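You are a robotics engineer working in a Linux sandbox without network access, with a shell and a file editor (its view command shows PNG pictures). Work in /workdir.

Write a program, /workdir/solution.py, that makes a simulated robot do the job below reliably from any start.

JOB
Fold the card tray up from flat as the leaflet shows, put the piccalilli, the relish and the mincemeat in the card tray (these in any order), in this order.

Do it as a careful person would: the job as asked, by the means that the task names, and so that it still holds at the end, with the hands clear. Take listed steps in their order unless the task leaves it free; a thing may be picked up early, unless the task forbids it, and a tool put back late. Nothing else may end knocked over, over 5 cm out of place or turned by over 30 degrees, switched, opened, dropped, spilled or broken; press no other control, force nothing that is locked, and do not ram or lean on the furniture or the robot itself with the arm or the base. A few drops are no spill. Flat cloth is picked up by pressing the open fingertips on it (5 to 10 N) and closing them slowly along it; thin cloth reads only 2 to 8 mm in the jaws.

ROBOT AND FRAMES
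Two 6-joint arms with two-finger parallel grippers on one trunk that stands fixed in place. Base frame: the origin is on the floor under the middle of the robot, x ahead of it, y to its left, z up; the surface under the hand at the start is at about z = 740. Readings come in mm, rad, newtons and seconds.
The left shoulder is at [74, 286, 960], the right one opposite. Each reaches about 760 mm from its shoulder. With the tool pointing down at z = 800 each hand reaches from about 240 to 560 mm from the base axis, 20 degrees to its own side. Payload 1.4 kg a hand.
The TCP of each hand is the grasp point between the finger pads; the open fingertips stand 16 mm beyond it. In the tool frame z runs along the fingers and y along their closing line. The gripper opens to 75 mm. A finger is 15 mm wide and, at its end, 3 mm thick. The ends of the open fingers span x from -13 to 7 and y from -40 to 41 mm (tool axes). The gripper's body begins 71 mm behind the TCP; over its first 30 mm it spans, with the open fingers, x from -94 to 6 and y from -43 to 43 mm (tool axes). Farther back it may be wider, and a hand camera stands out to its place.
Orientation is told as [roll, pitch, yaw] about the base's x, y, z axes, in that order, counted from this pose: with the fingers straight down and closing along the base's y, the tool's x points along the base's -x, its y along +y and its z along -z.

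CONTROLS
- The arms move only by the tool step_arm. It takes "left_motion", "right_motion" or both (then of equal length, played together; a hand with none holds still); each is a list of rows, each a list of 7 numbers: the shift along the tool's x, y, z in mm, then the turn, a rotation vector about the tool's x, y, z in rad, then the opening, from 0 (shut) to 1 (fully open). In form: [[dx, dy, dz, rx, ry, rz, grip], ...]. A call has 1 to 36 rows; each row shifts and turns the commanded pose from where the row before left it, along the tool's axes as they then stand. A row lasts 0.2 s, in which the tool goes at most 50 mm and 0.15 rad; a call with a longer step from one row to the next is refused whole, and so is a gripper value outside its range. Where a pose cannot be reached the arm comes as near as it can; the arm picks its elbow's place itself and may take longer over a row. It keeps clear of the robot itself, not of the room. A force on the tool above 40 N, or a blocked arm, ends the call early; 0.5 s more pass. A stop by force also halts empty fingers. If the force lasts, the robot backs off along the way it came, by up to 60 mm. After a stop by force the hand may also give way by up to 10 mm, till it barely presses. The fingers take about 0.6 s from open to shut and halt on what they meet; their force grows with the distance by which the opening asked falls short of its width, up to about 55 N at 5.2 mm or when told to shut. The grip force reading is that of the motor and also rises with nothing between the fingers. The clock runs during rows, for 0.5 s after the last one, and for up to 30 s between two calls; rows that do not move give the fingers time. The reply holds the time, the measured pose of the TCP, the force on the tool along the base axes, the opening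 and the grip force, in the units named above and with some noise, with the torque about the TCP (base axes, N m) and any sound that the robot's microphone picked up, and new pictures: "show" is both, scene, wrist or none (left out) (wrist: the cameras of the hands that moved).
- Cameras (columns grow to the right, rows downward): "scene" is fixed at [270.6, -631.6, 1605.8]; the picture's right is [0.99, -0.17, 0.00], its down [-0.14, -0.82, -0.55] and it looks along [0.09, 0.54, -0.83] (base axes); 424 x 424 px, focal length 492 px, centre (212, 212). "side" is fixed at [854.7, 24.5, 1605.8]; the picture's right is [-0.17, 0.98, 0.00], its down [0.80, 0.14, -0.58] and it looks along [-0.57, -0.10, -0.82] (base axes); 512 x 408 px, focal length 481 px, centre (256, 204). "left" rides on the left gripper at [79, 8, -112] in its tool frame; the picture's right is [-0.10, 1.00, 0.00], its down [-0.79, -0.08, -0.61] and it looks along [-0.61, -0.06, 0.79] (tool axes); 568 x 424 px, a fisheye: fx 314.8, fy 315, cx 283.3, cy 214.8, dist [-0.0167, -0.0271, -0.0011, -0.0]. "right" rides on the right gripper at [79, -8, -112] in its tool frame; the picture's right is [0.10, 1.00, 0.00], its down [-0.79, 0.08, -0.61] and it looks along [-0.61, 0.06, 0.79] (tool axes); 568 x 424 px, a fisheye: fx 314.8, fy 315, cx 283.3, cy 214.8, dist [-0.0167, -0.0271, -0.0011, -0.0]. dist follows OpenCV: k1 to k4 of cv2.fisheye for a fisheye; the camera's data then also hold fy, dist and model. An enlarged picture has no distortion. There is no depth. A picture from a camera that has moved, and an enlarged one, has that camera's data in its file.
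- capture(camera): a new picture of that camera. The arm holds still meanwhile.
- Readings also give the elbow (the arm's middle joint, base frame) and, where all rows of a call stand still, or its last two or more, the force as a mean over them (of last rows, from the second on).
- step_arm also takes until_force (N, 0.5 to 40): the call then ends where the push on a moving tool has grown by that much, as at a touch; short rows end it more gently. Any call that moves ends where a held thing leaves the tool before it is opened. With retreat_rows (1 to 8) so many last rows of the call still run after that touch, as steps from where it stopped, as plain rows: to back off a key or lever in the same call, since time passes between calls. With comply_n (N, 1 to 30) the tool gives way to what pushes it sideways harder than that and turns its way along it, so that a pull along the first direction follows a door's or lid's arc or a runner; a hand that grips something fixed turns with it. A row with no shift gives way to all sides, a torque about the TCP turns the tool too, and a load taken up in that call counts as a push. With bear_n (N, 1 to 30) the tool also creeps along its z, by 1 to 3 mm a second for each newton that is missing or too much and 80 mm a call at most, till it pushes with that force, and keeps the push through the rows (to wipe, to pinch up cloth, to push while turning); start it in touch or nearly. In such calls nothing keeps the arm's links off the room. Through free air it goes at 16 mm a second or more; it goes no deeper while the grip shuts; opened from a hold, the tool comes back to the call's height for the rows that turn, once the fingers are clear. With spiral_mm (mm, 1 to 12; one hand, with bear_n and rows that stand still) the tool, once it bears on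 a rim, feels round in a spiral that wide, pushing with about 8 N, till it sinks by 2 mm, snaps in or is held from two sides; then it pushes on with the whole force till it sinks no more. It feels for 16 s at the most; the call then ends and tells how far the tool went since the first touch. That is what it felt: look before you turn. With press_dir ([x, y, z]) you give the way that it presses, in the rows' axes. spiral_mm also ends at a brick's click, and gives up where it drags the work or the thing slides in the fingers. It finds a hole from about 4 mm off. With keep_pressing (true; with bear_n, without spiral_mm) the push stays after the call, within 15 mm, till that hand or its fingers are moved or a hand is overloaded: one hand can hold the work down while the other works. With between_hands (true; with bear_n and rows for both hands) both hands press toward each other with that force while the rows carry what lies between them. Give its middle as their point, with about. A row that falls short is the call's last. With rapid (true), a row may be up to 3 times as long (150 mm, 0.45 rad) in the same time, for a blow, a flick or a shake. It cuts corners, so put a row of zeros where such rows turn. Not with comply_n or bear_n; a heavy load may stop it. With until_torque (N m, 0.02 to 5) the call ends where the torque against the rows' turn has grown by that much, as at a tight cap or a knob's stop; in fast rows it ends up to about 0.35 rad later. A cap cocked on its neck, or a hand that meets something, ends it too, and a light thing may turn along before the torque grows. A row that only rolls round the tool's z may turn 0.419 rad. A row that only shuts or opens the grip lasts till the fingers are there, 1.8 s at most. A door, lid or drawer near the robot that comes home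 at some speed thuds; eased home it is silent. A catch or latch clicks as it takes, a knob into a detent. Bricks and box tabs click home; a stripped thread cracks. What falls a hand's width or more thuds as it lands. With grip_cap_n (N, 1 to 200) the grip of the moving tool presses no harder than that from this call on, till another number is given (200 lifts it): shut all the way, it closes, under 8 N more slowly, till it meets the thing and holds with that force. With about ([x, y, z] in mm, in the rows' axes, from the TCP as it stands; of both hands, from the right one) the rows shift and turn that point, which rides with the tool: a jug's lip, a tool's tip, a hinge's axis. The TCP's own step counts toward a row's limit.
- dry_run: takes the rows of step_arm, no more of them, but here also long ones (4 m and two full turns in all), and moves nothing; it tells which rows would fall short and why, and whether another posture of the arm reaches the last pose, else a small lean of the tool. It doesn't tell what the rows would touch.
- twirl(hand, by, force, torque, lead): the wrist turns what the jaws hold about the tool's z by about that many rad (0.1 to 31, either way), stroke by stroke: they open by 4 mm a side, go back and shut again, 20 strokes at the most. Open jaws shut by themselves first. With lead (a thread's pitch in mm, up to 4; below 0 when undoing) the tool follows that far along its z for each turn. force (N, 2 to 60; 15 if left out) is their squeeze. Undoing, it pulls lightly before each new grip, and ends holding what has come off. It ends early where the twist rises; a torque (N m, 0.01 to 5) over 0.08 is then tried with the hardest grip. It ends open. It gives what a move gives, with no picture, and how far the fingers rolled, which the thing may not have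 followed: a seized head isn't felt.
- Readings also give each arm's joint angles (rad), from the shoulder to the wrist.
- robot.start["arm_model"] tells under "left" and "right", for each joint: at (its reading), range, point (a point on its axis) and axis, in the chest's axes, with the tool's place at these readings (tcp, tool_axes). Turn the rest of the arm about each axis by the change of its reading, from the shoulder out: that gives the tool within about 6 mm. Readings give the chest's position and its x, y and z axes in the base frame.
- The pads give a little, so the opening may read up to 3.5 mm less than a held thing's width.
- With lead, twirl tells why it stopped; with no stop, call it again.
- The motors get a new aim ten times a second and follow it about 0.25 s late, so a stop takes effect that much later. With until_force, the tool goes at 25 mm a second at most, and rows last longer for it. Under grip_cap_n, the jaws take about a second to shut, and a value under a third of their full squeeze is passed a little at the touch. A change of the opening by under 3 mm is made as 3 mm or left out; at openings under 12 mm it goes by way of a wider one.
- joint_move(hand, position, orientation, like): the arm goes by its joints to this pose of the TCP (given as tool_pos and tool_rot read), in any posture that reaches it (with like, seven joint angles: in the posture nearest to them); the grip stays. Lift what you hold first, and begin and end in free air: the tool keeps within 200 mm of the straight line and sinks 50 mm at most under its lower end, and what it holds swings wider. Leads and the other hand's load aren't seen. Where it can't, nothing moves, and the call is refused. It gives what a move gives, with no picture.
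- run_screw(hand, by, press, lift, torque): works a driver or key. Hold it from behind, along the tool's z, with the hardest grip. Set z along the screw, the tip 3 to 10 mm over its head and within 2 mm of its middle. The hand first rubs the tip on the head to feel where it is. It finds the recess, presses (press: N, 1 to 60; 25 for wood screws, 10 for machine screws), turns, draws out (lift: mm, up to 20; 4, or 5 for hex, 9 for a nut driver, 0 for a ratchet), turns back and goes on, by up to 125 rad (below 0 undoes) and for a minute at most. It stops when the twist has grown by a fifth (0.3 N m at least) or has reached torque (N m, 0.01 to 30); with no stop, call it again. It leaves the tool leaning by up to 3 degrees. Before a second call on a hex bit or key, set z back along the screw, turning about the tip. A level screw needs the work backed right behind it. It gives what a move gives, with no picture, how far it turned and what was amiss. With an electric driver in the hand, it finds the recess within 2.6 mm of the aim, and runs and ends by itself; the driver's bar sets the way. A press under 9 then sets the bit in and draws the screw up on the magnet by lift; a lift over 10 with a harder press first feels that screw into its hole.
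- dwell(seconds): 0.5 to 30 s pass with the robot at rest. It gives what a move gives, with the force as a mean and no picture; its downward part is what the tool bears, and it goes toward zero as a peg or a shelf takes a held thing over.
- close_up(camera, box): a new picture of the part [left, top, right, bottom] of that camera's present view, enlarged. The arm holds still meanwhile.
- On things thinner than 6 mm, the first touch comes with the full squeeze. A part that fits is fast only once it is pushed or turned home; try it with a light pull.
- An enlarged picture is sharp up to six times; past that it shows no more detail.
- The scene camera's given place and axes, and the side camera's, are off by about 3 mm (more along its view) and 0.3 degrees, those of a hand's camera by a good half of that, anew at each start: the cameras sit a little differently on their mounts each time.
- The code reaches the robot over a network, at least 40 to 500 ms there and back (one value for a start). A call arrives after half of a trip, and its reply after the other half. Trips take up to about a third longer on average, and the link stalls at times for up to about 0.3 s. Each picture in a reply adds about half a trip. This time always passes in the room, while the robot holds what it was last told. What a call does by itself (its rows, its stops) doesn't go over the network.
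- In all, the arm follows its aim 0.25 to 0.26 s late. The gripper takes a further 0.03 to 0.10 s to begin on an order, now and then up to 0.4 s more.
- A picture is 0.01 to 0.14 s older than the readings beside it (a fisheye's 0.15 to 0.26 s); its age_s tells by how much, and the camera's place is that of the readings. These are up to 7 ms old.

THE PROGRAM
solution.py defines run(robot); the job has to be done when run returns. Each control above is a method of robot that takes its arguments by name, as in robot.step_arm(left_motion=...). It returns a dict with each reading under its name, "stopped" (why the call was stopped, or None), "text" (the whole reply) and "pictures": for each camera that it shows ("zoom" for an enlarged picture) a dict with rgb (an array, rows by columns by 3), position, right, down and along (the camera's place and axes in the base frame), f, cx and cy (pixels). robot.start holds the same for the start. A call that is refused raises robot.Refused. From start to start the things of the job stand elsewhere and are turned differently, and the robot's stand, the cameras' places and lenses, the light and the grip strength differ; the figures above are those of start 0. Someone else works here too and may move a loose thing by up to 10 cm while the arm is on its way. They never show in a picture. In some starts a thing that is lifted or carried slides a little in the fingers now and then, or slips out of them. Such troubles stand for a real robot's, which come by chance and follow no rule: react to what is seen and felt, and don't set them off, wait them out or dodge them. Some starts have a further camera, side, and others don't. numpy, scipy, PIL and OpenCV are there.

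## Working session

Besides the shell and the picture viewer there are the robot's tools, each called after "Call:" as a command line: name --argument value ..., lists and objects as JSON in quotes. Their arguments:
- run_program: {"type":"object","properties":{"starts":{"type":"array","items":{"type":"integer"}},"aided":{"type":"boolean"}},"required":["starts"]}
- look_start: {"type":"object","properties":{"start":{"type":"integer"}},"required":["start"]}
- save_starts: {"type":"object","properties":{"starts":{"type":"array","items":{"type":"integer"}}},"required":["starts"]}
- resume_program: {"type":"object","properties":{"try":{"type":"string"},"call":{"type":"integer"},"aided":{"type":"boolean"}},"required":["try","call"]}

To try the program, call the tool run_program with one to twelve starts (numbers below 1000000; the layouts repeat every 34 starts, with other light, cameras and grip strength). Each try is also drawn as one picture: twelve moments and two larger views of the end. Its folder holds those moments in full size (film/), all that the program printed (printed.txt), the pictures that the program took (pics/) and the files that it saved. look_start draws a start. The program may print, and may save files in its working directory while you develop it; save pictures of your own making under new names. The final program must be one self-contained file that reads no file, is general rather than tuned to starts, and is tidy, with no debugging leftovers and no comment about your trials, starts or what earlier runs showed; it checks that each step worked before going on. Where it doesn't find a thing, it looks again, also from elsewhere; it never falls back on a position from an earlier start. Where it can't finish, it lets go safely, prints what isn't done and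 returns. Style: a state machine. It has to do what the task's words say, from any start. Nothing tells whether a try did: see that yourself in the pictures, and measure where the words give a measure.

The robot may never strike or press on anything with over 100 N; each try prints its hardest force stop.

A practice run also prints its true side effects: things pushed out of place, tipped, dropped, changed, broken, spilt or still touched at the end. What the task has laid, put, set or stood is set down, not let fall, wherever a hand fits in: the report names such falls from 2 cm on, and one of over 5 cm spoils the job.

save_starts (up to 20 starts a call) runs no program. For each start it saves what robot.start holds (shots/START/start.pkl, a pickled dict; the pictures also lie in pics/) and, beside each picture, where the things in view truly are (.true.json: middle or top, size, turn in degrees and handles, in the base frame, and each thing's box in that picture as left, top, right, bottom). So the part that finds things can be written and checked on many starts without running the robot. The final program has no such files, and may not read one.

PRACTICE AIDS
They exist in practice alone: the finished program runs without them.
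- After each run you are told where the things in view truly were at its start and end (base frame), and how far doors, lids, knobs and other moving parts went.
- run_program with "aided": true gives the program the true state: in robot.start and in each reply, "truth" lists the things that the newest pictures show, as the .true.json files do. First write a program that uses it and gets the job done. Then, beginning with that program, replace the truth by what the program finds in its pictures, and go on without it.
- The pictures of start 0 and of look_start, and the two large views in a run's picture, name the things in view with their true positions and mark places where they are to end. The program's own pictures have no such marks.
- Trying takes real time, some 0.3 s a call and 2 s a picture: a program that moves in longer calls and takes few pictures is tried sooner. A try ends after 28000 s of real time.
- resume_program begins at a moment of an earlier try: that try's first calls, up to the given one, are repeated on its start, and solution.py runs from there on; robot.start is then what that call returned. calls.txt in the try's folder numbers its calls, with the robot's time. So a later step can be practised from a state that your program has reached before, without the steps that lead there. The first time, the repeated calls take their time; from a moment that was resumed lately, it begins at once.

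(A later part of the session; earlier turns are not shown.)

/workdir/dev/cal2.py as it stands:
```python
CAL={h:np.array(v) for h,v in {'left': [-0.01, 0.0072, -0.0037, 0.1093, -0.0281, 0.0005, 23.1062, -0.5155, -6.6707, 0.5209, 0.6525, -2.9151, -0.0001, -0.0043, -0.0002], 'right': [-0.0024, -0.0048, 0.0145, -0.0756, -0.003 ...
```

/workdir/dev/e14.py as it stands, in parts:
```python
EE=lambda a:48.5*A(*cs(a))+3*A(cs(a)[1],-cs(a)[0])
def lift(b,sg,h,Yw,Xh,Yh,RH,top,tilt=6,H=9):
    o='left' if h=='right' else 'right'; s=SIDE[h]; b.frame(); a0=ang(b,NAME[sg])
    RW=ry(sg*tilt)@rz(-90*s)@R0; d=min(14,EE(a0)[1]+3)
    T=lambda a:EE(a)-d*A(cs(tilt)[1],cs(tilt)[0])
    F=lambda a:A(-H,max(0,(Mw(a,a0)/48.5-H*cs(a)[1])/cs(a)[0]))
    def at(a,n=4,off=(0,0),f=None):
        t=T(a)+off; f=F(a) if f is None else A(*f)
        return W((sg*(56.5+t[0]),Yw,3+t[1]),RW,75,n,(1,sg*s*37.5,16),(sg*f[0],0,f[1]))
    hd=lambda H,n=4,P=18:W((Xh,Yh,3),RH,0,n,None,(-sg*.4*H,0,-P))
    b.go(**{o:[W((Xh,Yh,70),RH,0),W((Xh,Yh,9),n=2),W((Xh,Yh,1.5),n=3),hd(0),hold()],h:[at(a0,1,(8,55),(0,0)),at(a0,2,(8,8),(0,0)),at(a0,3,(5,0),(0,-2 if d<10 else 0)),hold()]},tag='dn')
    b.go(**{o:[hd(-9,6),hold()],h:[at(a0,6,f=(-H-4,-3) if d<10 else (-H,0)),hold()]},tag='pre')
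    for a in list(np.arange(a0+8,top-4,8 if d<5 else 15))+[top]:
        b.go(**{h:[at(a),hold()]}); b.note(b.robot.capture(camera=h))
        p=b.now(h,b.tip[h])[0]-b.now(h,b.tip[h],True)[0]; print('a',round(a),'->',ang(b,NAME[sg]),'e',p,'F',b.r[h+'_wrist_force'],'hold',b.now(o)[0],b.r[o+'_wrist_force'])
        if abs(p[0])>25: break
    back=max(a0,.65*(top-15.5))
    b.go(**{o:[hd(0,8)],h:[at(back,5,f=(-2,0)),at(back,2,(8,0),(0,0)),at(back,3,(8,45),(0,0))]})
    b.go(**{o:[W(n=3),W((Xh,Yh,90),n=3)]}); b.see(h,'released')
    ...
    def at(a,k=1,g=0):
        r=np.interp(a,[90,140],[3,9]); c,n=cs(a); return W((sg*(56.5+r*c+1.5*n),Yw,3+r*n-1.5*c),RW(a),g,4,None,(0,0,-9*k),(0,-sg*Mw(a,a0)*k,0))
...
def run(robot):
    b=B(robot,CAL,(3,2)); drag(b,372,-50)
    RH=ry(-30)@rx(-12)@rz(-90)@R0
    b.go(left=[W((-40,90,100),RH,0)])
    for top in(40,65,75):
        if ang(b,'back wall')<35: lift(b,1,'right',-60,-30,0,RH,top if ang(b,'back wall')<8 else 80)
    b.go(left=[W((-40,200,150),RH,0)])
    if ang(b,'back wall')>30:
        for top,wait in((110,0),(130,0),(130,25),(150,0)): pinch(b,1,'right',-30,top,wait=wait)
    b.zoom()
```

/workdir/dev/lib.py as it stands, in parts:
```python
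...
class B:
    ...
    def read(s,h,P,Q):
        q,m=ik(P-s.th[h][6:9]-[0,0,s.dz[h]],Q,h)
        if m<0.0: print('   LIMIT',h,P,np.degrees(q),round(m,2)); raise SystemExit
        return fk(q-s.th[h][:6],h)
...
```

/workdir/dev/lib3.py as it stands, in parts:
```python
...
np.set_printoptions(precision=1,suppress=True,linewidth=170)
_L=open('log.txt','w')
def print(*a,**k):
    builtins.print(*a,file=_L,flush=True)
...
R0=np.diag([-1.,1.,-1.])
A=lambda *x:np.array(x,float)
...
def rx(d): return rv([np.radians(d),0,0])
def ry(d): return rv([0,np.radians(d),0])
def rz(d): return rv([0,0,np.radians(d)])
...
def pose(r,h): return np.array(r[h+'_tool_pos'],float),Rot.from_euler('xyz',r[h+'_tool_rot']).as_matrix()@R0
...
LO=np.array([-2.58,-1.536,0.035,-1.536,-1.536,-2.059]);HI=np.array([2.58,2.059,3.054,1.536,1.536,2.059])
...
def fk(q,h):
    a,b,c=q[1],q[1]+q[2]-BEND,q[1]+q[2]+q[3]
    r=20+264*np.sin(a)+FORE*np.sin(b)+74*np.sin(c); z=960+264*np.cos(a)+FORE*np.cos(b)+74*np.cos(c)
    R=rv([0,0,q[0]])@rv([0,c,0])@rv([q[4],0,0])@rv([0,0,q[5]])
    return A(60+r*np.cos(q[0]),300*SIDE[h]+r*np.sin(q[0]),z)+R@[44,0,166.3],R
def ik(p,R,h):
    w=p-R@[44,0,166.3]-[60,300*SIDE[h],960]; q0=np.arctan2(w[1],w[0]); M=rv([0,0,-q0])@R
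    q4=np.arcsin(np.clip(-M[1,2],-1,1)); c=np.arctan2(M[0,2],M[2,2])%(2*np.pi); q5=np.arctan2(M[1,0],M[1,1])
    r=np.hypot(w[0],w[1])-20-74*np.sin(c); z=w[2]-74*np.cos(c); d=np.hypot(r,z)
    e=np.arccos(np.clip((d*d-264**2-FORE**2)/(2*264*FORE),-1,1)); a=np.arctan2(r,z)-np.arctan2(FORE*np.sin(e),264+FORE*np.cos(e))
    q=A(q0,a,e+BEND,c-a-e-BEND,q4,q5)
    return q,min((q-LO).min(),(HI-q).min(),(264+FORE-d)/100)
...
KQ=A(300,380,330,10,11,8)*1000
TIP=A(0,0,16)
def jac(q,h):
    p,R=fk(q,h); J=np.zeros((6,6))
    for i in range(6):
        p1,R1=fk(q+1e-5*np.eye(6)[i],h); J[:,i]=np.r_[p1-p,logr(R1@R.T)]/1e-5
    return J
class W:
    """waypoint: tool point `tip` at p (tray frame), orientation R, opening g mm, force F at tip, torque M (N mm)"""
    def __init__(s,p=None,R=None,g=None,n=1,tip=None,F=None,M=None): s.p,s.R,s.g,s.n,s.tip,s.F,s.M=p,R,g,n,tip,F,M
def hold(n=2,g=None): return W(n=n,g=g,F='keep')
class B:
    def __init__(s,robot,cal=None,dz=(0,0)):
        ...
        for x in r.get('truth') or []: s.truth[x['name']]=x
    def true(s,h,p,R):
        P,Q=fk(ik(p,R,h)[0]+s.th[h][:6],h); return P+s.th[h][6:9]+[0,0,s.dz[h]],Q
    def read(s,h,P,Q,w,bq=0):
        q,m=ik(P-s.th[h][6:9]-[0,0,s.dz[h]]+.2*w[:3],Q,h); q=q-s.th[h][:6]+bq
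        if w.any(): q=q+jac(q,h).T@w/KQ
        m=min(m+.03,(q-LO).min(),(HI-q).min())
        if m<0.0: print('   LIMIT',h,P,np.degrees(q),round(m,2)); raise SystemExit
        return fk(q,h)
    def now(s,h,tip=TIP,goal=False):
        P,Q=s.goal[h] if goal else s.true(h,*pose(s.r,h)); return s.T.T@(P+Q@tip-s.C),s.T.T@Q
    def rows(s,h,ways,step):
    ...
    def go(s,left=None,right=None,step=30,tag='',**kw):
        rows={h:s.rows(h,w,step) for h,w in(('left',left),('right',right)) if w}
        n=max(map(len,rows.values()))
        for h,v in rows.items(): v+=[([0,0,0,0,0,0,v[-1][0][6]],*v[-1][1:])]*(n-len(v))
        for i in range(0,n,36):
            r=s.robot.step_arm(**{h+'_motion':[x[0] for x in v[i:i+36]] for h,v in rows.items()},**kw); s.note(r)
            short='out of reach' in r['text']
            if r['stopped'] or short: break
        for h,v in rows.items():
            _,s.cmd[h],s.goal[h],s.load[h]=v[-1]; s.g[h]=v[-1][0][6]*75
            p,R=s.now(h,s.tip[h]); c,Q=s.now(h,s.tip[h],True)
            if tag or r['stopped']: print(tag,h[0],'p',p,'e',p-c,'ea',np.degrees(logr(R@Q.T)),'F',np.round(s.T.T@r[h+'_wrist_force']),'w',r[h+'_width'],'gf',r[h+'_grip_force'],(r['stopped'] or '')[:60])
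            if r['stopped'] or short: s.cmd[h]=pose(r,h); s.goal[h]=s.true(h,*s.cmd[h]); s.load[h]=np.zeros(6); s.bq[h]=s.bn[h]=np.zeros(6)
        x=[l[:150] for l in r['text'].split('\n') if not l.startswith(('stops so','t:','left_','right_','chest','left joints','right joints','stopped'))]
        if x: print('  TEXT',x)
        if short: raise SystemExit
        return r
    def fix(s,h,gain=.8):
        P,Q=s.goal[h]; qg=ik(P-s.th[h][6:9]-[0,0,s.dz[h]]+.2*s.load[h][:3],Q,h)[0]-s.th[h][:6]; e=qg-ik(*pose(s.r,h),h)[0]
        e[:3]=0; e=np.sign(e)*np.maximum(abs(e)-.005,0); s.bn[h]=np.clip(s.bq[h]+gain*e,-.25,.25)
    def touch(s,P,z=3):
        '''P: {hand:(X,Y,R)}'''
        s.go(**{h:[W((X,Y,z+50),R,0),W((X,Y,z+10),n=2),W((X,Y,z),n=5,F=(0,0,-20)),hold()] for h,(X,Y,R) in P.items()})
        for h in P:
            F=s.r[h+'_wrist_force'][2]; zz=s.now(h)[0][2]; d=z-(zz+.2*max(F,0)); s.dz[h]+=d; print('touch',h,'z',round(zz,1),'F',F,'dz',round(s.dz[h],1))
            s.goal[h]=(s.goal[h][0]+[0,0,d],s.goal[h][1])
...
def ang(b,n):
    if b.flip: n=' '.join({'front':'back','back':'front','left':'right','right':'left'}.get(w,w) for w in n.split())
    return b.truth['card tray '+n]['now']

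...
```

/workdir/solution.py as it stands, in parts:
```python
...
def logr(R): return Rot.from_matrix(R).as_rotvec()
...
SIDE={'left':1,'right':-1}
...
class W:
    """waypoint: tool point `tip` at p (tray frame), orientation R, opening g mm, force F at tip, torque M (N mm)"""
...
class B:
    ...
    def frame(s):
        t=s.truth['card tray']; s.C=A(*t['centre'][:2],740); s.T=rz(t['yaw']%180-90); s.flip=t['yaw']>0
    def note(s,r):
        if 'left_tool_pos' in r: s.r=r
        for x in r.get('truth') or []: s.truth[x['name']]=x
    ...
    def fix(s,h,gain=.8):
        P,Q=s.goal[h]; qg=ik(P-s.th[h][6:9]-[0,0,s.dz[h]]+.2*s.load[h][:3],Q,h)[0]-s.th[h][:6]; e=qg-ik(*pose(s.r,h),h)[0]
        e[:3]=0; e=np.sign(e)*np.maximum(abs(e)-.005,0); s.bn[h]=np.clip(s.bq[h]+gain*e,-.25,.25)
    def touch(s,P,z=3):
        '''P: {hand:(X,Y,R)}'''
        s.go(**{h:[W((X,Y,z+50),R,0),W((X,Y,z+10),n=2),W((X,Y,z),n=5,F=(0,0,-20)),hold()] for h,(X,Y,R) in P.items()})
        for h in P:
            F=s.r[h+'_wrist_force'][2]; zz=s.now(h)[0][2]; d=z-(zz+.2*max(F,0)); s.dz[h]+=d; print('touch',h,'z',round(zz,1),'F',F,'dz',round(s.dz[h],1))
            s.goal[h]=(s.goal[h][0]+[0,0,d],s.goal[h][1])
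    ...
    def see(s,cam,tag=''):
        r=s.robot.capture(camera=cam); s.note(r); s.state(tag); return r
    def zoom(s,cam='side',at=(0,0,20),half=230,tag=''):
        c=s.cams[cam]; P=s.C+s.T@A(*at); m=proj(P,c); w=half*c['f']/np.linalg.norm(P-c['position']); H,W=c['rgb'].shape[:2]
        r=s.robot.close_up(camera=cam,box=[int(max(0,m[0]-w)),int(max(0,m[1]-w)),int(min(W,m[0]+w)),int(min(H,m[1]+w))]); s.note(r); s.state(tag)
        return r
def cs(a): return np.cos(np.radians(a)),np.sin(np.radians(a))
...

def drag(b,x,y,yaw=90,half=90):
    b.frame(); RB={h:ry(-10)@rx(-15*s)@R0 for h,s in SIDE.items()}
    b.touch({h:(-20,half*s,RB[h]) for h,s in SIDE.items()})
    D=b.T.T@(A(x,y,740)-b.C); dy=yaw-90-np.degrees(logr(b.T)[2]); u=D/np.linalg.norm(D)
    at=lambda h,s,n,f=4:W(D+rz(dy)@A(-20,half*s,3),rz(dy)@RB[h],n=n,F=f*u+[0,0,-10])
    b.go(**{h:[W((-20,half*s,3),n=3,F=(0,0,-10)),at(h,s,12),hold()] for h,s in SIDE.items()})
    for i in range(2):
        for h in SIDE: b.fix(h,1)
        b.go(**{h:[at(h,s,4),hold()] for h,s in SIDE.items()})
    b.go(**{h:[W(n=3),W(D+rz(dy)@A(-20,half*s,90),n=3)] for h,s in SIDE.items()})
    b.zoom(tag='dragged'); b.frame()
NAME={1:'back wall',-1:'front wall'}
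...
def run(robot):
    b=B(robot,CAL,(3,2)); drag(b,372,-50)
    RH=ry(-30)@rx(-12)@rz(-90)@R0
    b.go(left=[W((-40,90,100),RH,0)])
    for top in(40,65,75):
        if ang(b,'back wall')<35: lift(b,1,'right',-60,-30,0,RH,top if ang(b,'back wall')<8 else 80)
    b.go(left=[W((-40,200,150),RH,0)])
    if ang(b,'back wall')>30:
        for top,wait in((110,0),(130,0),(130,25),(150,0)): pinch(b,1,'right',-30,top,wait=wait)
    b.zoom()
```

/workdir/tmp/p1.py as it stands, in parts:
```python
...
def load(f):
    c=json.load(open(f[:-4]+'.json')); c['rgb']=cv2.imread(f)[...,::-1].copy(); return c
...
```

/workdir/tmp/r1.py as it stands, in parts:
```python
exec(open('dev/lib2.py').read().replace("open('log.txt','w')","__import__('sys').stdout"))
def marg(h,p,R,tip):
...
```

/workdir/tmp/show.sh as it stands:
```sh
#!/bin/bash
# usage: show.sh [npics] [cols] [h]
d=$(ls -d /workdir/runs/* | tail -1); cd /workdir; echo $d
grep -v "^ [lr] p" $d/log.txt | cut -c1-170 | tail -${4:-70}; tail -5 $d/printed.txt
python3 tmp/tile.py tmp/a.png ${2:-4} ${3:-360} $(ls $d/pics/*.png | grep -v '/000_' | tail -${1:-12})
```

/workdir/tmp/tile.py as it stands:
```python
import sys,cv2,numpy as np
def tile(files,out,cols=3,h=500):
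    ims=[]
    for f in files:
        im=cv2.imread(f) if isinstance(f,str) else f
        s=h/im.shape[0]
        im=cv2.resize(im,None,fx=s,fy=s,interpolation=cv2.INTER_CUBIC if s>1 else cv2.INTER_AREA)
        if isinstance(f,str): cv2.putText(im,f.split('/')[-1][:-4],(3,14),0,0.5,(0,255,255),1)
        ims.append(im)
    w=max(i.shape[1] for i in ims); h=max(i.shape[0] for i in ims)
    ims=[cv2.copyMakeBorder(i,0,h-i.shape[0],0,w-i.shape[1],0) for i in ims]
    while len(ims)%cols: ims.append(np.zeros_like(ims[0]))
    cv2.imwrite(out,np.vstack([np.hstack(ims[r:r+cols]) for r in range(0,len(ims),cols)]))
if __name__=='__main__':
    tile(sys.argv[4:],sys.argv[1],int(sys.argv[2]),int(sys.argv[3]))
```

```bash
cd /workdir; cat runs/024_start2/log.txt | cut -c1-200; cat runs/023_start2/log.txt | cut -c1-200 | head -20
```

```text
card (2, 4, 25) (3, 10, 26) (4, 10, 25) (12, 10, 24) (25, 10, 23)
  ==   [ 7. 22.  1.] 94.0 0
hold l p [ -9.8 121.8  -2.8] e [-9.8  1.8 -5.8] ea [ 0.5  2.1 -0.2] F [-1.  3. 29.] w 0.0 gf 40.5 
flat (3, 3, 12) (4, 1, 13) (5, 7, 12) (5, 8, 13) (5, 8, 13) (6, 9, 13) (6, 10, 14) (24, 6, 10)
  ==   [0. 0. 2.] 94.0 0
lean+x (2, 4, 16) (2, 2, 17) (3, 4, 16) (4, 6, 18) (4, 9, 17) (5, 7, 16) (6, 8, 18) (33, 4, 8)
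  ==   [0. 0. 2.] 94.0 0
tilt12 (1, 2, 17) (2, 1, 17) (3, 1, 18) (4, 3, 20) (4, 2, 19) (5, 4, 18) (5, 5, 18) (6, 8, 20) (7, 10, 20) (8, 12, 22)
  ==   [0. 0. 2.] 94.0 0
tilt30 (1, 1, 23) (1, 3, 24) (1, 1, 23) (2, 2, 22) (4, 4, 24) (4, 7, 25) (5, 8, 25) (5, 7, 25) (22, 9, 16)
  ==   [0. 0. 2.] 94.0 0
padcorner (1, 0, 18) (2, 0, 18) (3, 2, 18) (4, 6, 19) (4, 5, 21) (5, 7, 20) (6, 6, 20) (6, 11, 20) (8, 15, 22) (8, 15, 22)
  ==   [0. 0. 2.] 94.0 0
R0 20 170.0 left hand would fall short: row 2 (row 2: the arm would meet the robot's body; short by 7.0 mm and 0.0 rad; no clear posture reaches the las
R0 150 170.0 left hand would fall short: row 2 (row 2: the arm would meet the robot's body; short by 7.0 mm and 0.0 rad; no clear posture reaches the las
lean30 20 315.0 left hand would fall short: row 2 (row 2: the arm would meet the robot's body; short by 5.0 mm and 0.0 rad; no clear posture reaches the las
lean30 150 315.0 left hand would fall short: row 2 (row 2: the arm would meet the robot's body; short by 5.0 mm and 0.0 rad; no clear posture reaches the las
yaw-90 20 230.0 left hand would fall short: row 2 (row 2: the arm would meet the robot's body; short by 3.0 mm and 0.0 rad; no clear posture reaches the las
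yaw-90 150 230.0 left hand would fall short: row 2 (row 2: the arm would meet the robot's body; short by 3.0 mm and 0.0 rad; no clear posture reaches the las
yaw-90 t30 20 250.0 left hand would fall short: row 2 (row 2: the arm would meet the robot's body; short by 8.0 mm and 0.0 rad; no clear posture reaches the las
yaw-90 t30 150 255.0 left hand would fall short: row 2 (row 2: the arm would meet the robot's body; short by 4.0 mm and 0.0 rad; no clear posture reaches the las
yaw-90 t50 20 330.0 left hand would fall short: row 2 (row 2: the arm would meet the robot's body; short by 3.0 mm and 0.0 rad; no clear posture reaches the las
yaw-90 t50 150 330.0 left hand would fall short: row 2 (row 2: the arm would meet the robot's body; short by 3.0 mm and 0.0 rad; no clear posture reaches the las
flat [1, 2, 6, 10, 15] z -4.7 [1.6, -7.0, 10.0]
lean+x [2, 2, 4, 5, 7, 15] z -5.0 [1.8, -11.9, 15.9]
lean-x [1, 2, 3, 3, 5, 20] z -5.3 [0.8, -8.3, 13.9]
tilt10 [2, 4, 4, 9, 33] z -4.3 [1.2, -2.3, 2.3]
tilt20 [2, 4, 5, 6, 7, 16] z -4.3 [-2.9, -14.5, 20.2]
 l p [-58.1 268.1   0.2] e [-3.1  3.1  0.2] ea [ 1.  -0.3  0.4] F [-3. -1. 11.] w 0.0 gf 0.0 stopped in row 4 (left hand): the force on the tool passed i
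tilt35 [2, 4, 0, 6, 7, 9, 32] z -6.0 [-6.6, -16.9, 25.4]
padcorner [1, 3, 3, 4, 5, 6, 26] z -8.5 [-0.8, -16.8, 25.8]
   LIMIT left [433. -54. 829.] [-41.1  76.7  14.   82.9   1.6 -45.7] -0.01
```

```bash
cd /workdir
python3 - <<'E'
s=open('dev/lib3.py').read()
s=s.replace("TIP=A(0,0,16)\n","TIP=A(0,0,16); K2=A(1200,1200,1200,100,100,100)*1000; SIG=A(1.5,2,1.5,.15,.15,.1)*1000\n")
s=s.replace("-[0,0,s.dz[h]]+.2*w[:3],Q,h)","-[0,0,s.dz[h]],Q,h)").replace("q=q+jac(q,h).T@w/KQ","q=q+jac(q,h).T@w*(1/KQ+1/K2)")
s=s.replace("def true(s,h,p,R):\n        P,Q=fk(ik(p,R,h)[0]+s.th[h][:6],h)","""def torque(s,h):
        q=ik(*pose(s.r,h),h)[0]; J=jac(q,h); return J,-J.T@np.r_[s.r[h+'_wrist_force'],1000*A(*s.r[h+'_wrist_torque'])]
    def force(s,h,tip=None):
        J,t=s.torque(h); r=pose(s.r,h)[1]@(s.tip[h] if tip is None else tip); G=J[:3].T+J[3:].T@np.cross(r,np.eye(3)).T
        return s.T.T@np.linalg.lstsq(G/SIG[:,None],t/SIG,rcond=None)[0]
    def true(s,h,p,R,dq=0):
        P,Q=fk(ik(p,R,h)[0]+s.th[h][:6]+dq,h)""")
s=s.replace("s.true(h,*pose(s.r,h)); return","s.true(h,*pose(s.r,h),-s.torque(h)[1]/K2); return")
s=s.replace("qg=ik(P-s.th[h][6:9]-[0,0,s.dz[h]]+.2*s.load[h][:3],Q,h)[0]-s.th[h][:6]; e=qg-ik(*pose(s.r,h),h)[0]","qg=ik(P-s.th[h][6:9]-[0,0,s.dz[h]],Q,h)[0]-s.th[h][:6]; e=qg-ik(*pose(s.r,h),h)[0]+s.torque(h)[1]/K2")
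s=s.replace("d=z-(zz+.2*max(F,0))","d=z-zz")
s=s.replace("'F',np.round(s.T.T@r[h+'_wrist_force'])","'F',s.force(h)")
s=s.replace("def __init__(s,p=None,R=None,g=None,n=1,tip=None,F=None,M=None)","def __init__(s,p=None,R=None,g=None,n=1,tip=None,F=None,M=None)")
open('dev/lib4.py','w').write(s)
e=open('dev/e14.py').read()
e=e.replace("top,tilt=6,H=9)","top,tilt=7,H=10,g=55)").replace("RW,75,n,(1,sg*s*37.5,16)","RW,g,n,(1,sg*s*g/2,16)")
e=e.replace("t=T(a)+off;","t=T(a)+off+[dx,0];").replace("    def at(a,n=4,off","    dx=0\n    def at(a,n=4,off")
e=e.replace("(-sg*.4*H,0,-P)","(-sg*.55*H,0,-P)").replace("f=(-H-4,-3) if","f=(-H-2,-3) if")
e=e.replace("        b.go(**{h:[at(a),hold()]}); b.note","        dx+=sg*(b.now(h,b.tip[h])[0]-b.now(h,b.tip[h],True)[0])[0]\n        b.go(**{h:[at(a),hold()]}); b.note")
e=e.replace("'e',p,'F',b.r[h+'_wrist_force'],'hold',b.now(o)[0],b.r[o+'_wrist_force'])","'e',p,round(dx),'F',b.force(h),'hold',b.now(o)[0],b.force(o))").replace("abs(p[0])>25","abs(p[0])>18")
e=e.replace("RH=ry(-30)","RH=ry(-18)").replace("lift(b,1,'right',-60,-30,0,RH,top if ang(b,'back wall')<8 else 80)","lift(b,1,'right',-40,-30,-15,RH,top if ang(b,'back wall')<8 else 80)").replace("for top in(40,65,75)","for top in(72,48,48)")
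open('dev/e15.py','w').write(e)
E
cat dev/lib4.py dev/cal2.py dev/e15.py > solution.py
```

```text
(no output)
```

Call:
run_program --starts '[2]' --aided true

```text
start 2: the program ran to its end; ended at 25 s after 8 calls; force stops 0; side effects: fete tray is still touched; picture: runs/028_start2/film.png
truly, at the start (base frame, mm): card tray middle [433.0, -54.0, 741.0], turned 94.0 degrees; piccalilli middle [446.0, 307.0, 775.0], turned -116.0 degrees; card tray inside top [429.0, -54.0, 743.0], turned 94.0 degrees; relish middle [494.0, -391.0, 775.0], turned -99.0 degrees; mincemeat middle [315.0, -364.0, 775.0], turned -59.0 degrees; card tray right back ear middle [345.0, 75.0, 741.0], turned to -0.0 degrees (shut 90.0, open 0.0); card tray back wall middle [353.0, -60.0, 741.0], turned to -0.0 degrees (shut 90.0, open 0.0); card tray right outer wall middle [424.0, 83.0, 741.0], turned to 0.0 degrees (shut 90.0, open 0.0); card tray right wall top middle [422.0, 110.0, 741.0], turned to -0.0 degrees (shut 90.0, open 0.0); card tray right inner wall middle [420.0, 137.0, 741.0], turned to -0.0 degrees (shut 90.0, open 0.0); card tray left back ear middle [363.0, -194.0, 741.0], turned to 0.0 degrees (shut 90.0, open 0.0); card tray left inner wall middle [446.0, -245.0, 741.0], turned to -0.0 degrees (shut 90.0, open 0.0); card tray right front ear middle [503.0, 85.0, 741.0], turned to 0.0 degrees (shut 90.0, open 0.0); card tray left wall top middle [445.0, -219.0, 741.0], turned to -0.0 degrees (shut 90.0, open 0.0); card tray left outer wall middle [443.0, -191.0, 741.0], turned to 0.0 degrees (shut 90.0, open 0.0); card tray front wall middle [514.0, -49.0, 741.0], turned to -0.0 degrees (shut 90.0, open 0.0)
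truly, at the end (base frame, mm): card tray middle [384.0, -52.0, 741.0], turned 90.0 degrees; piccalilli middle [446.0, 307.0, 775.0], turned -116.0 degrees; card tray inside top [380.0, -52.0, 743.0], turned 90.0 degrees; relish middle [494.0, -391.0, 775.0], turned -99.0 degrees; mincemeat middle [315.0, -364.0, 775.0], turned -59.0 degrees; card tray front wall middle [465.0, -52.0, 742.0], turned to 0.0 degrees (shut 90.0, open 0.0); card tray back wall middle [304.0, -53.0, 742.0], turned to 0.0 degrees (shut 90.0, open 0.0); card tray left front ear middle [464.0, -187.0, 742.0], turned to 0.0 degrees (shut 90.0, open 0.0); card tray left outer wall middle [385.0, -190.0, 742.0], turned to 0.0 degrees (shut 90.0, open 0.0); card tray left back ear middle [305.0, -187.0, 742.0], turned to 0.0 degrees (shut 90.0, open 0.0); card tray right outer wall middle [384.0, 85.0, 742.0], turned to 0.1 degrees (shut 90.0, open 0.0); card tray left wall top middle [385.0, -217.0, 742.0], turned to -0.0 degrees (shut 90.0, open 0.0); card tray right back ear middle [305.0, 82.0, 742.0], turned to 0.0 degrees (shut 90.0, open 0.0); card tray left inner wall middle [385.0, -244.0, 742.0], turned to -0.0 degrees (shut 90.0, open 0.0); card tray right wall top middle [384.0, 113.0, 742.0], turned to -0.0 degrees (shut 90.0, open 0.0); card tray right front ear middle [463.0, 82.0, 742.0], turned to 0.0 degrees (shut 90.0, open 0.0)
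truly, parts that move: card tray right back ear turns from 90 (shut) to 0 (open) degrees: -0 at the start, -0 to -0 on the way, 0 at the end; card tray back wall turns from 90 (shut) to 0 (open) degrees: -0 at the start, -0 to -0 on the way, 0 at the end; card tray right outer wall turns from 90 (shut) to 0 (open) degrees: 0 at the start, 0 to 0.1 on the way, 0.1 at the end; card tray right wall top turns from 90 (shut) to 0 (open) degrees: -0 at the start, -0 to -0 on the way, -0 at the end; card tray right inner wall turns from 90 (shut) to 0 (open) degrees: -0 at the start, -0 to -0 on the way, -0 at the end; card tray left back ear turns from 90 (shut) to 0 (open) degrees: 0 at the start, 0 to 0 on the way, 0 at the end; card tray left inner wall turns from 90 (shut) to 0 (open) degrees: -0 at the start, -0 to -0 on the way, -0 at the end; card tray right front ear turns from 90 (shut) to 0 (open) degrees: 0 at the start, 0 to 0 on the way, 0 at the end
```

```bash
cd /workdir; tmp/show.sh 12 4 300 90
```

```text
/workdir/runs/028_start2
touch left z 2.4 F 24.8 dz 3.6
touch right z 1.6 F 22.3 dz 3.4
  == dragged  [-49.   5.   1.] 90.0 0
dn l p [-28.6 -16.    5.3] e [ 1.4 -1.   2.3] ea [-0.4 -0.1  0.4] F [ -2.    2.1 -19. ] w 0.0 gf 41.0 
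dn r p [110.1 -40.2   0.7] e [ 0.1 -0.2  0.7] ea [-0.2  0.1 -0.3] F [ 2.   1.9 -1.5] w 55.2 gf 0.0 
   LIMIT right [463.7 -91.  759.2] [ 30.7  70.9  46.2  90.1 -10.8 -56.5] -0.04
```

```bash
cd /workdir; cat > tmp/r2.py <<'E'
exec(open('dev/lib4.py').read().replace("open('log.txt','w')","__import__('sys').stdout"))
def marg(h,p,R,tip,F):
    q,m=ik(p-R@tip,R,h); w=np.r_[F,np.cross(R@tip,F)]; q2=q+jac(q,h).T@w*(1/KQ+1/K2)
    return np.degrees(min(m,(q2-LO).min(),(HI-q2).min()))
for xc in(385,350):
  for yaw in (90,80,70,60):
    row=[]
    for yc in (0,-50,-100):
        T=rz(yaw-90); C=A(xc,yc,740); f=lambda h,p,R,tip,F:marg(h,C+T@A(*p),T@R,A(*tip),T@A(*F))
        row.append([round(x) for x in(f('right',(107,-30,0),ry(7)@rz(90)@R0,(0,-27,16),(-12,0,0)),f('right',(115,-30,50),ry(7)@rz(90)@R0,(0,-27,16),(0,0,0)),
          f('left',(-30,-10,3),ry(-18)@rx(-12)@rz(-90)@R0,(0,0,16),(0,0,-18)),
          f('left',(-107,20,0),ry(-7)@rz(-90)@R0,(0,-27,16),(12,0,0)),f('right',(25,0,3),ry(8)@rx(12)@rz(90)@R0,(0,0,16),(-6,0,-18)),
          f('left',(-50,60,8),ry(45)@rx(-20)@rz(-90)@R0,(0,0,16),(0,0,-9)),f('right',(-50,-60,8),ry(45)@rx(20)@rz(90)@R0,(0,0,16),(0,0,-9)))])
    print(xc,yaw,*row)
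E
python3 tmp/r2.py
```

```text
385 90 [-14, -9, 66, 55, 29, 3, 3] [3, 7, 63, 48, 34, -2, 5] [9, 17, 47, 34, 37, -12, 5]
385 80 [-1, -3, 61, 59, 34, -12, 17] [8, 12, 66, 52, 38, -21, 16] [13, 19, 56, 44, 41, -23, 15]
385 70 [8, 5, 57, 56, 39, -27, 33] [14, 18, 61, 56, 43, -26, 29] [18, 23, 60, 48, 45, -37, 26]
385 60 [17, 14, 45, 44, 44, -30, 40] [21, 22, 50, 49, 48, -32, 41] [23, 26, 53, 52, 49, -49, 39]
350 90 [5, 7, 60, 58, 36, 13, 13] [12, 19, 66, 50, 40, 11, 14] [17, 24, 56, 42, 43, 5, 13]
350 80 [11, 14, 56, 61, 41, 1, 26] [17, 22, 68, 55, 45, -5, 25] [20, 27, 61, 47, 47, -17, 22]
350 70 [18, 20, 52, 57, 46, -10, 41] [22, 26, 64, 58, 49, -24, 37] [25, 29, 63, 51, 51, -23, 33]
350 60 [25, 25, 49, 49, 50, -28, 40] [28, 29, 54, 53, 53, -28, 40] [30, 32, 57, 54, 55, -34, 42]
```

```bash
cd /workdir; sed -i 's/drag(b,372,-50)/drag(b,372,-50,68)/' dev/e15.py; cat dev/lib4.py dev/cal2.py dev/e15.py > solution.py
```

```text
(no output)
```

Call:
run_program --starts '[2]' --aided true

```text
start 2: the program ran to its end; ended at 19 s after 7 calls; force stops 0; side effects: none; picture: runs/029_start2/film.png
truly, at the start (base frame, mm): card tray middle [433.0, -54.0, 741.0], turned 94.0 degrees; piccalilli middle [446.0, 307.0, 775.0], turned -116.0 degrees; card tray inside top [429.0, -54.0, 743.0], turned 94.0 degrees; relish middle [494.0, -391.0, 775.0], turned -99.0 degrees; mincemeat middle [315.0, -364.0, 775.0], turned -59.0 degrees; card tray right back ear middle [345.0, 75.0, 741.0], turned to -0.0 degrees (shut 90.0, open 0.0); card tray back wall middle [353.0, -60.0, 741.0], turned to -0.0 degrees (shut 90.0, open 0.0); card tray right outer wall middle [424.0, 83.0, 741.0], turned to 0.0 degrees (shut 90.0, open 0.0); card tray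 right wall top middle [422.0, 110.0, 741.0], turned to -0.0 degrees (shut 90.0, open 0.0); card tray right inner wall middle [420.0, 137.0, 741.0], turned to -0.0 degrees (shut 90.0, open 0.0); card tray left back ear middle [363.0, -194.0, 741.0], turned to 0.0 degrees (shut 90.0, open 0.0); card tray left inner wall middle [446.0, -245.0, 741.0], turned to -0.0 degrees (shut 90.0, open 0.0); card tray right front ear middle [503.0, 85.0, 741.0], turned to 0.0 degrees (shut 90.0, open 0.0); card tray left wall top middle [445.0, -219.0, 741.0], turned to -0.0 degrees (shut 90.0, open 0.0); card tray left outer wall middle [443.0, -191.0, 741.0], turned to 0.0 degrees (shut 90.0, open 0.0); card tray front wall middle [514.0, -49.0, 741.0], turned to -0.0 degrees (shut 90.0, open 0.0)
truly, at the end (base frame, mm): card tray middle [396.0, -55.0, 741.0], turned 82.0 degrees; piccalilli middle [446.0, 307.0, 775.0], turned -116.0 degrees; card tray inside top [392.0, -54.0, 743.0], turned 82.0 degrees; relish middle [494.0, -391.0, 775.0], turned -99.0 degrees; mincemeat middle [315.0, -364.0, 775.0], turned -59.0 degrees; card tray left back ear middle [299.0, -177.0, 742.0], turned to 0.1 degrees (shut 90.0, open 0.0); card tray right back ear middle [335.0, 89.0, 742.0], turned to 0.0 degrees (shut 90.0, open 0.0); card tray right outer wall middle [414.0, 82.0, 742.0], turned to 0.1 degrees (shut 90.0, open 0.0); card tray left outer wall middle [378.0, -191.0, 742.0], turned to 0.0 degrees (shut 90.0, open 0.0); card tray back wall middle [316.0, -44.0, 741.0], turned to -0.0 degrees (shut 90.0, open 0.0); card tray right wall top middle [417.0, 109.0, 742.0], turned to -0.0 degrees (shut 90.0, open 0.0); card tray left wall top middle [374.0, -218.0, 742.0], turned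 to -0.0 degrees (shut 90.0, open 0.0); card tray right inner wall middle [421.0, 135.0, 742.0], turned to -0.0 degrees (shut 90.0, open 0.0); card tray left inner wall middle [371.0, -245.0, 742.0], turned to -0.0 degrees (shut 90.0, open 0.0); card tray right front ear middle [492.0, 68.0, 742.0], turned to 0.0 degrees (shut 90.0, open 0.0); card tray left front ear middle [457.0, -198.0, 742.0], turned to 0.0 degrees (shut 90.0, open 0.0)
truly, parts that move: card tray right back ear turns from 90 (shut) to 0 (open) degrees: -0 at the start, -0 to -0 on the way, 0 at the end; card tray back wall turns from 90 (shut) to 0 (open) degrees: -0 at the start, -0 to -0 on the way, -0 at the end; card tray right outer wall turns from 90 (shut) to 0 (open) degrees: 0 at the start, 0 to 0.1 on the way, 0.1 at the end; card tray right wall top turns from 90 (shut) to 0 (open) degrees: -0 at the start, -0 to -0 on the way, -0 at the end; card tray right inner wall turns from 90 (shut) to 0 (open) degrees: -0 at the start, -0 to -0 on the way, -0 at the end; card tray left back ear turns from 90 (shut) to 0 (open) degrees: 0 at the start, 0 to 0.1 on the way, 0.1 at the end; card tray left inner wall turns from 90 (shut) to 0 (open) degrees: -0 at the start, -0 to -0 on the way, -0 at the end; card tray right front ear turns from 90 (shut) to 0 (open) degrees: 0 at the start, 0 to 0 on the way, 0 at the end
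```

```bash
cd /workdir; tmp/show.sh 12 4 300 90
```

```text
/workdir/runs/029_start2
touch left z 2.4 F 24.8 dz 3.6
touch right z 1.6 F 22.3 dz 3.4
  == dragged  [-37.   2.   1.] 82.0 0
   LIMIT right [ 477.4 -105.8  814.2] [ 27.3  71.8  29.6  88.1  -3.8 -55.2] -0.0
```

```bash
cd /workdir; python3 - <<'E'
s=open('dev/lib4.py').read()
a=s.index("def drag("); e=s.index("NAME={")
s=s[:a]+'''def drag(b,x,y,yaw=90,half=95):
    for it in range(3):
        b.frame(); D=b.T.T@(A(x,y,740)-b.C); dy=yaw-90-np.degrees(logr(b.T)[2])
        if np.linalg.norm(D)<9 and abs(dy)<3: break
        p0={h:A(-25,half*s,3) for h,s in SIDE.items()}; p1={h:D+rz(dy)@p0[h] for h in SIDE}; R=b.T.T@R0
        if it==0: b.touch({h:(*p0[h][:2],R) for h in SIDE})
        else: b.go(**{h:[W(p0[h]+[0,0,50],R,0),W(p0[h]+[0,0,7],n=2),W(p0[h],n=3,F=(0,0,-10))] for h in SIDE})
        u={h:(p1[h]-p0[h])/np.linalg.norm(p1[h]-p0[h]) for h in SIDE}
        at=lambda h,n:W(p1[h],rz(dy)@R,n=n,F=4.5*u[h]+[0,0,-10])
        b.go(**{h:[W(p0[h],n=3,F=4*u[h]+[0,0,-10]),at(h,10),hold()] for h in SIDE},tag='dr')
        for h in SIDE: b.fix(h,1)
        b.go(**{h:[at(h,4),hold()] for h in SIDE},tag='dr')
        b.go(**{h:[W(n=3),W(p1[h]+[0,0,70],n=3)] for h in SIDE})
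        b.see('right','dragged')
    b.frame()
'''+s[e:]
open('dev/lib4.py','w').write(s)
E
cat dev/lib4.py dev/cal2.py dev/e15.py > solution.py
```

```text
(no output)
```

Call:
run_program --starts '[2]' --aided true

```text
start 2: the program ran to its end; ended at 99 s after 51 calls; force stops 1, the hardest at 40 N; side effects: none; picture: runs/030_start2/film.png
truly, at the start (base frame, mm): card tray middle [433.0, -54.0, 741.0], turned 94.0 degrees; piccalilli middle [446.0, 307.0, 775.0], turned -116.0 degrees; card tray inside top [429.0, -54.0, 743.0], turned 94.0 degrees; relish middle [494.0, -391.0, 775.0], turned -99.0 degrees; mincemeat middle [315.0, -364.0, 775.0], turned -59.0 degrees; card tray right back ear middle [345.0, 75.0, 741.0], turned to -0.0 degrees (shut 90.0, open 0.0); card tray back wall middle [353.0, -60.0, 741.0], turned to -0.0 degrees (shut 90.0, open 0.0); card tray right outer wall middle [424.0, 83.0, 741.0], turned to 0.0 degrees (shut 90.0, open 0.0); card tray right wall top middle [422.0, 110.0, 741.0], turned to -0.0 degrees (shut 90.0, open 0.0); card tray right inner wall middle [420.0, 137.0, 741.0], turned to -0.0 degrees (shut 90.0, open 0.0); card tray left back ear middle [363.0, -194.0, 741.0], turned to 0.0 degrees (shut 90.0, open 0.0); card tray left inner wall middle [446.0, -245.0, 741.0], turned to -0.0 degrees (shut 90.0, open 0.0); card tray right front ear middle [503.0, 85.0, 741.0], turned to 0.0 degrees (shut 90.0, open 0.0); card tray left wall top middle [445.0, -219.0, 741.0], turned to -0.0 degrees (shut 90.0, open 0.0); card tray left outer wall middle [443.0, -191.0, 741.0], turned to 0.0 degrees (shut 90.0, open 0.0); card tray front wall middle [514.0, -49.0, 741.0], turned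 to -0.0 degrees (shut 90.0, open 0.0)
truly, at the end (base frame, mm): card tray middle [373.0, -50.0, 741.0], turned 70.0 degrees; piccalilli middle [446.0, 307.0, 775.0], turned -116.0 degrees; card tray inside top [370.0, -49.0, 743.0], turned 70.0 degrees; relish middle [494.0, -391.0, 775.0], turned -99.0 degrees; mincemeat middle [315.0, -364.0, 775.0], turned -59.0 degrees; card tray front wall middle [449.0, -78.0, 742.0], turned to 0.0 degrees (shut 90.0, open 0.0); card tray left front ear middle [401.0, -204.0, 742.0], turned to 0.0 degrees (shut 90.0, open 0.0); card tray left outer wall middle [325.0, -179.0, 742.0], turned to 0.0 degrees (shut 90.0, open 0.0); card tray right inner wall middle [440.0, 130.0, 742.0], turned to -0.0 degrees (shut 90.0, open 0.0); card tray left wall top middle [316.0, -204.0, 742.0], turned to -0.0 degrees (shut 90.0, open 0.0); card tray right wall top middle [431.0, 104.0, 742.0], turned to -0.0 degrees (shut 90.0, open 0.0); card tray right back ear middle [346.0, 104.0, 742.0], turned to 0.0 degrees (shut 90.0, open 0.0); card tray right outer wall middle [421.0, 79.0, 742.0], turned to 0.1 degrees (shut 90.0, open 0.0); card tray back wall middle [298.0, -22.0, 742.0], turned to 0.0 degrees (shut 90.0, open 0.0); card tray right front ear middle [495.0, 48.0, 742.0], turned to 0.0 degrees (shut 90.0, open 0.0); card tray left inner wall middle [306.0, -230.0, 742.0], turned to -0.0 degrees (shut 90.0, open 0.0)
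truly, parts that move: card tray right back ear turns from 90 (shut) to 0 (open) degrees: -0 at the start, -0 to -0 on the way, 0 at the end; card tray back wall turns from 90 (shut) to 0 (open) degrees: -0 at the start, -0 to -0 on the way, 0 at the end; card tray right outer wall turns from 90 (shut) to 0 (open) degrees: 0 at the start, 0 to 0.2 on the way, 0.1 at the end; card tray right wall top turns from 90 (shut) to 0 (open) degrees: -0 at the start, -0 to -0 on the way, -0 at the end; card tray right inner wall turns from 90 (shut) to 0 (open) degrees: -0 at the start, -0 to -0 on the way, -0 at the end; card tray left back ear turns from 90 (shut) to 0 (open) degrees: 0 at the start, 0 to 0 on the way, 0 at the end; card tray left inner wall turns from 90 (shut) to 0 (open) degrees: -0 at the start, -0 to -0 on the way, -0 at the end; card tray right front ear turns from 90 (shut) to 0 (open) degrees: 0 at the start, 0 to 0 on the way, 0 at the end
```

```bash
cd /workdir; tmp/show.sh 12 4 300 90
```

```text
/workdir/runs/030_start2
touch left z 3.0 F 21.5 dz 3.0
touch right z 1.6 F 20.4 dz 3.4
dr l p [-59.  119.9   3.3] e [-17.6  15.3   0.3] ea [3.2 3.8 0.5] F [-4.   2.3 -6.3] w 0.0 gf 41.0 
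dr r p [-127.4  -67.6    2.3] e [-2.7 -1.4 -0.7] ea [-0.2  0.7  0.5] F [ -4.4   2.1 -10.3] w 0.0 gf 38.7 
dr l p [-58.8 120.1   3. ] e [-17.4  15.5   0. ] ea [ 3.5  3.8 -0.2] F [-2.4  1.  -7.6] w 0.0 gf 41.2 
dr r p [-128.8  -67.4    2. ] e [-4.1 -1.2 -1. ] ea [-0.3  1.   0.2] F [-3.3  1.6 -6.5] w 0.0 gf 38.4 
  == dragged  [-56.  12.   1.] 80.0 0
dr l p [-10.1  97.7   2.8] e [-2.1  4.2 -0.2] ea [1.1 0.1 0.3] F [  9.2  -2.9 -12.5] w 0.0 gf 40.8 
dr r p [-46.4 -92.6   2.2] e [ 1.1 -0.2 -0.8] ea [ 0.1 -0.2  0.3] F [-4.6  2.3 -8.2] w 0.0 gf 39.0 
dr l p [-10.   97.7   2.7] e [-2.1  4.2 -0.3] ea [1.  0.4 0.2] F [  9.   -3.3 -11.6] w 0.0 gf 40.8 
dr r p [-44.7 -90.5   2.5] e [ 2.7  1.8 -0.5] ea [ 0.5 -0.5  0.2] F [-6.4 -0.5 -8.9] w 0.0 gf 38.9 
  == dragged  [-2. -3.  1.] 74.0 0
dr l p [-28.7  98.8   3.1] e [-13.1   2.9   0.1] ea [1.1 0.8 5.4] F [ 0.9  0.1 -1.4] w 0.0 gf 40.6 stopped in row 6 (right hand): the force on the tool passed 
dr r p [-22.7 -93.5   2. ] e [12.8 -0.4 -1. ] ea [ 0.7 -0.8  5.8] F [ 2.4  3.  -2.1] w 0.0 gf 0.1 stopped in row 6 (right hand): the force on the tool passed 
dr l p [-5.4 99.6  3.6] e [10.2  3.7  0.6] ea [ 1.2 -2.4  0.3] F [  1.3   0.6 -14.2] w 0.0 gf 40.8 
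dr r p [-31.4 -88.1   2.4] e [ 4.   5.  -0.6] ea [ 1.  -1.   0.2] F [ -8.8   0.  -11.1] w 0.0 gf 0.9 
  == dragged  [ 0. -1.  1.] 70.0 0
dn l p [-27.3 -19.4   4.6] e [ 2.7 -4.4  1.6] ea [-0.7 -0.7 -0.1] F [  0.7   2.1 -22.3] w 0.0 gf 41.1 
dn r p [112.  -36.1   0.6] e [2.  3.9 0.6] ea [ 0.7 -0.5  0. ] F [-3.6 -4.6 -4.4] w 54.5 gf 0.0 
pre l p [-25.8 -17.9   5.7] e [ 4.2 -2.9  2.7] ea [ 0.  -0.9 -0. ] F [  7.3   1.3 -25.8] w 0.0 gf 40.6 
pre r p [106.  -37.8   0.5] e [1.  2.2 0.5] ea [0.4 0.  0.3] F [-16.2  -2.3  -4.2] w 56.0 gf 7.1 
a 8 -> 3.0 e [ 0.   2.5 -4. ] 1 F [-12.5  -1.3   3.8] hold [-26.3 -17.1   5.4] [  7.8  -0.2 -26.4]
a 16 -> 10.3 e [ 1.7  3.8 -4.4] 1 F [-14.6  -2.5   5.1] hold [-25.7 -17.3   5.7] [  7.    0.1 -26.5]
a 24 -> 0.0 e [-60.6 -18.5   3.6] 3 F [-1.3  0.3  1.3] hold [-25.5 -17.6   5.8] [  7.1   0.6 -26.8]
  == released  [0. 0. 1.] 70.0 0
dn l p [-25.4 -18.4   5. ] e [ 4.6 -3.4  2. ] ea [-0.1 -0.8  0. ] F [ -0.8   1.2 -24.4] w 0.0 gf 40.9 
dn r p [111.6 -35.4   0.3] e [1.6 4.6 0.3] ea [ 0.8 -0.4  0. ] F [-3.5 -4.8 -3.8] w 54.5 gf 0.0 
pre l p [-25.7 -16.7   5.3] e [ 4.3 -1.7  2.3] ea [ 0.2 -1.2  0.1] F [  7.8   1.3 -27.5] w 0.0 gf 40.5 
pre r p [106.2 -36.    0.8] e [1.2 4.  0.8] ea [ 0.7 -0.3  0.5] F [-16.1  -2.8  -3.2] w 56.0 gf 8.1 
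a 8 -> 3.8 e [ 2.   5.9 -3. ] 1 F [-15.1  -4.5   2.9] hold [-26.1 -16.3   4.9] [  8.1   0.9 -26.9]
a 16 -> 10.0 e [-0.6  4.8 -4.7] 3 F [-13.3  -3.1   4.5] hold [-25.7 -16.8   5.3] [  7.9   1.2 -27.7]
a 24 -> 0.1 e [-57.7 -15.5   2.1] 3 F [-4.  -4.   2.5] hold [-25.8 -16.1   4.9] [  7.8   0.3 -26.6]
  == released  [0. 0. 1.] 70.0 0
dn l p [-24.6 -18.9   4.8] e [ 5.4 -3.9  1.8] ea [-0.3 -1.1 -0. ] F [ -0.8   2.  -22.1] w 0.0 gf 40.6 
dn r p [111.1 -36.6   0.3] e [1.1 3.4 0.3] ea [ 0.5 -0.2  0.1] F [-2.1 -3.3 -4.8] w 54.5 gf 0.0 
pre l p [-24.2 -16.4   5.5] e [ 5.8 -1.4  2.5] ea [ 0.3 -0.9  0.2] F [  7.8  -0.  -26.4] w 0.0 gf 40.8 
pre r p [106.1 -36.6   0.6] e [1.1 3.4 0.6] ea [0.4 0.  0.5] F [-15.4  -2.2  -3.9] w 56.0 gf 7.1 
a 8 -> 3.4 e [ 2.2  5.3 -3.1] 1 F [-15.4  -3.7   2.7] hold [-24.2 -16.4   5.7] [  8.5  -0.1 -27.5]
a 16 -> 10.0 e [ 0.   5.  -4.9] 3 F [-14.1  -4.    4.5] hold [-24.6 -16.6   5.4] [  8.8   0.5 -27.1]
a 24 -> 0.0 e [-57.1 -15.6   2.3] 3 F [-5.3 -3.8  1.5] hold [-24.1 -16.1   5.5] [  8.   -0.4 -27.3]
  == released  [0. 0. 1.] 70.0 0
  ==   [0. 0. 1.] 70.0 0
```

```bash
cd /workdir; cut -c1-110 runs/030_start2/calls.txt | sed -n 14,26p
cat > dev/e16.py <<'E'
EE=lambda a:48.5*A(*cs(a))+3*A(cs(a)[1],-cs(a)[0])
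def test(b,sg,h,Yw,Xh,Yh,RH,H,t0,follow,g,dn=3,lean=0,zoom=False):
    o='left' if h=='right' else 'right'; s=SIDE[h]; b.frame(); a0=ang(b,NAME[sg]); dx=0
    RW=lambda a:ry(sg*(t0-follow*a))@rx(-lean*s)@rz(-90*s)@R0
    def at(a,n=4,off=(0,0),f=None):
        t=EE(a)+off+[dx,0]; f=A(-H,1+max(0,(a*15/48.5-H*cs(a)[1])/cs(a)[0])) if f is None else A(*f)
        return W((sg*(56.5+t[0]),Yw,3+t[1]),RW(a),g,n,(1,sg*s*g/2,16),(sg*f[0],0,f[1]))
    hd=lambda H,n=4,P=16:W((Xh,Yh,3),RH,0,n,None,(-sg*.55*H,0,-P))
    b.go(**{o:[W((Xh,Yh,40),RH,0),W((Xh,Yh,9),n=2),W((Xh,Yh,1.5),n=3),hd(0),hold()],h:[at(0,1,(8,40),(0,0)),at(0,2,(8,8),(0,0)),at(0,3,(5,0),(0,-dn)),hold()]})
    b.go(**{o:[hd(-H,6),hold()],h:[at(0,6,f=(-H-1,-dn)),hold()]}); z0=b.now(h,b.tip[h])[0][2]; out=[]; F0=b.force(h)
    for a in range(6,34,2):
        dx+=sg*(b.now(h,b.tip[h])[0]-b.now(h,b.tip[h],True)[0])[0]
        b.go(**{h:[at(a,2),hold(1)]}); p=b.now(h,b.tip[h])[0]; F=b.force(h)
        if abs(p-b.now(h,b.tip[h],True)[0])[0]>15: break
        out.append((round(p[2]-z0,1),round(F[0]),round(F[2])))
        if zoom and a in(6,12,16): b.zoom('side',(sg*105,Yw,8),35)
        if p[2]-z0>16: b.see(h,'OK'); b.go(**{h:[at(0,5,(0,2),f=(-3,0))]}); break
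    print('H',H,'t0',t0,'fol',follow,'dn',dn,'lean',lean,'a0',a0,'z0',round(z0,1),F0,*out[-4:])
    b.go(**{o:[hd(0,4)],h:[at(0,3,(8,40),(0,0))]}); b.go(**{o:[W(n=3),W((Xh,Yh,40),n=3)]}); b.note(b.robot.capture(camera=h))
def run(robot):
    b=B(robot,CAL,(3,3.4)); b.frame()
    RH=ry(-18)@rx(-12)@rz(-90)@R0
    b.go(left=[W((-40,90,100),RH,0)])
    for k in(dict(H=10,t0=7,follow=0,g=55,zoom=True),dict(H=5,t0=7,follow=0,g=55),dict(H=10,t0=3.5,follow=.5,g=70),dict(H=10,t0=16,follow=0,g=55),dict(H=10,t0=7,follow=0,g=55,dn=14),dict(H=10,t0=7,follow=0,g=55,lean=20),dict(H=15,t0=7,follow=0,g=55)):
        test(b,1,'right',-40,-30,-15,RH,**k)
E
cat dev/lib4.py dev/cal2.py dev/e16.py > solution.py
```

```text
14 32.7 s step_arm
15 33.0 s capture
16 37.6 s step_arm
17 42.5 s step_arm
18 45.0 s step_arm
19 47.0 s step_arm
20 47.4 s capture
21 49.6 s step_arm
22 49.9 s capture
23 52.1 s step_arm
24 52.5 s capture
25 55.5 s step_arm
26 57.6 s step_arm
```

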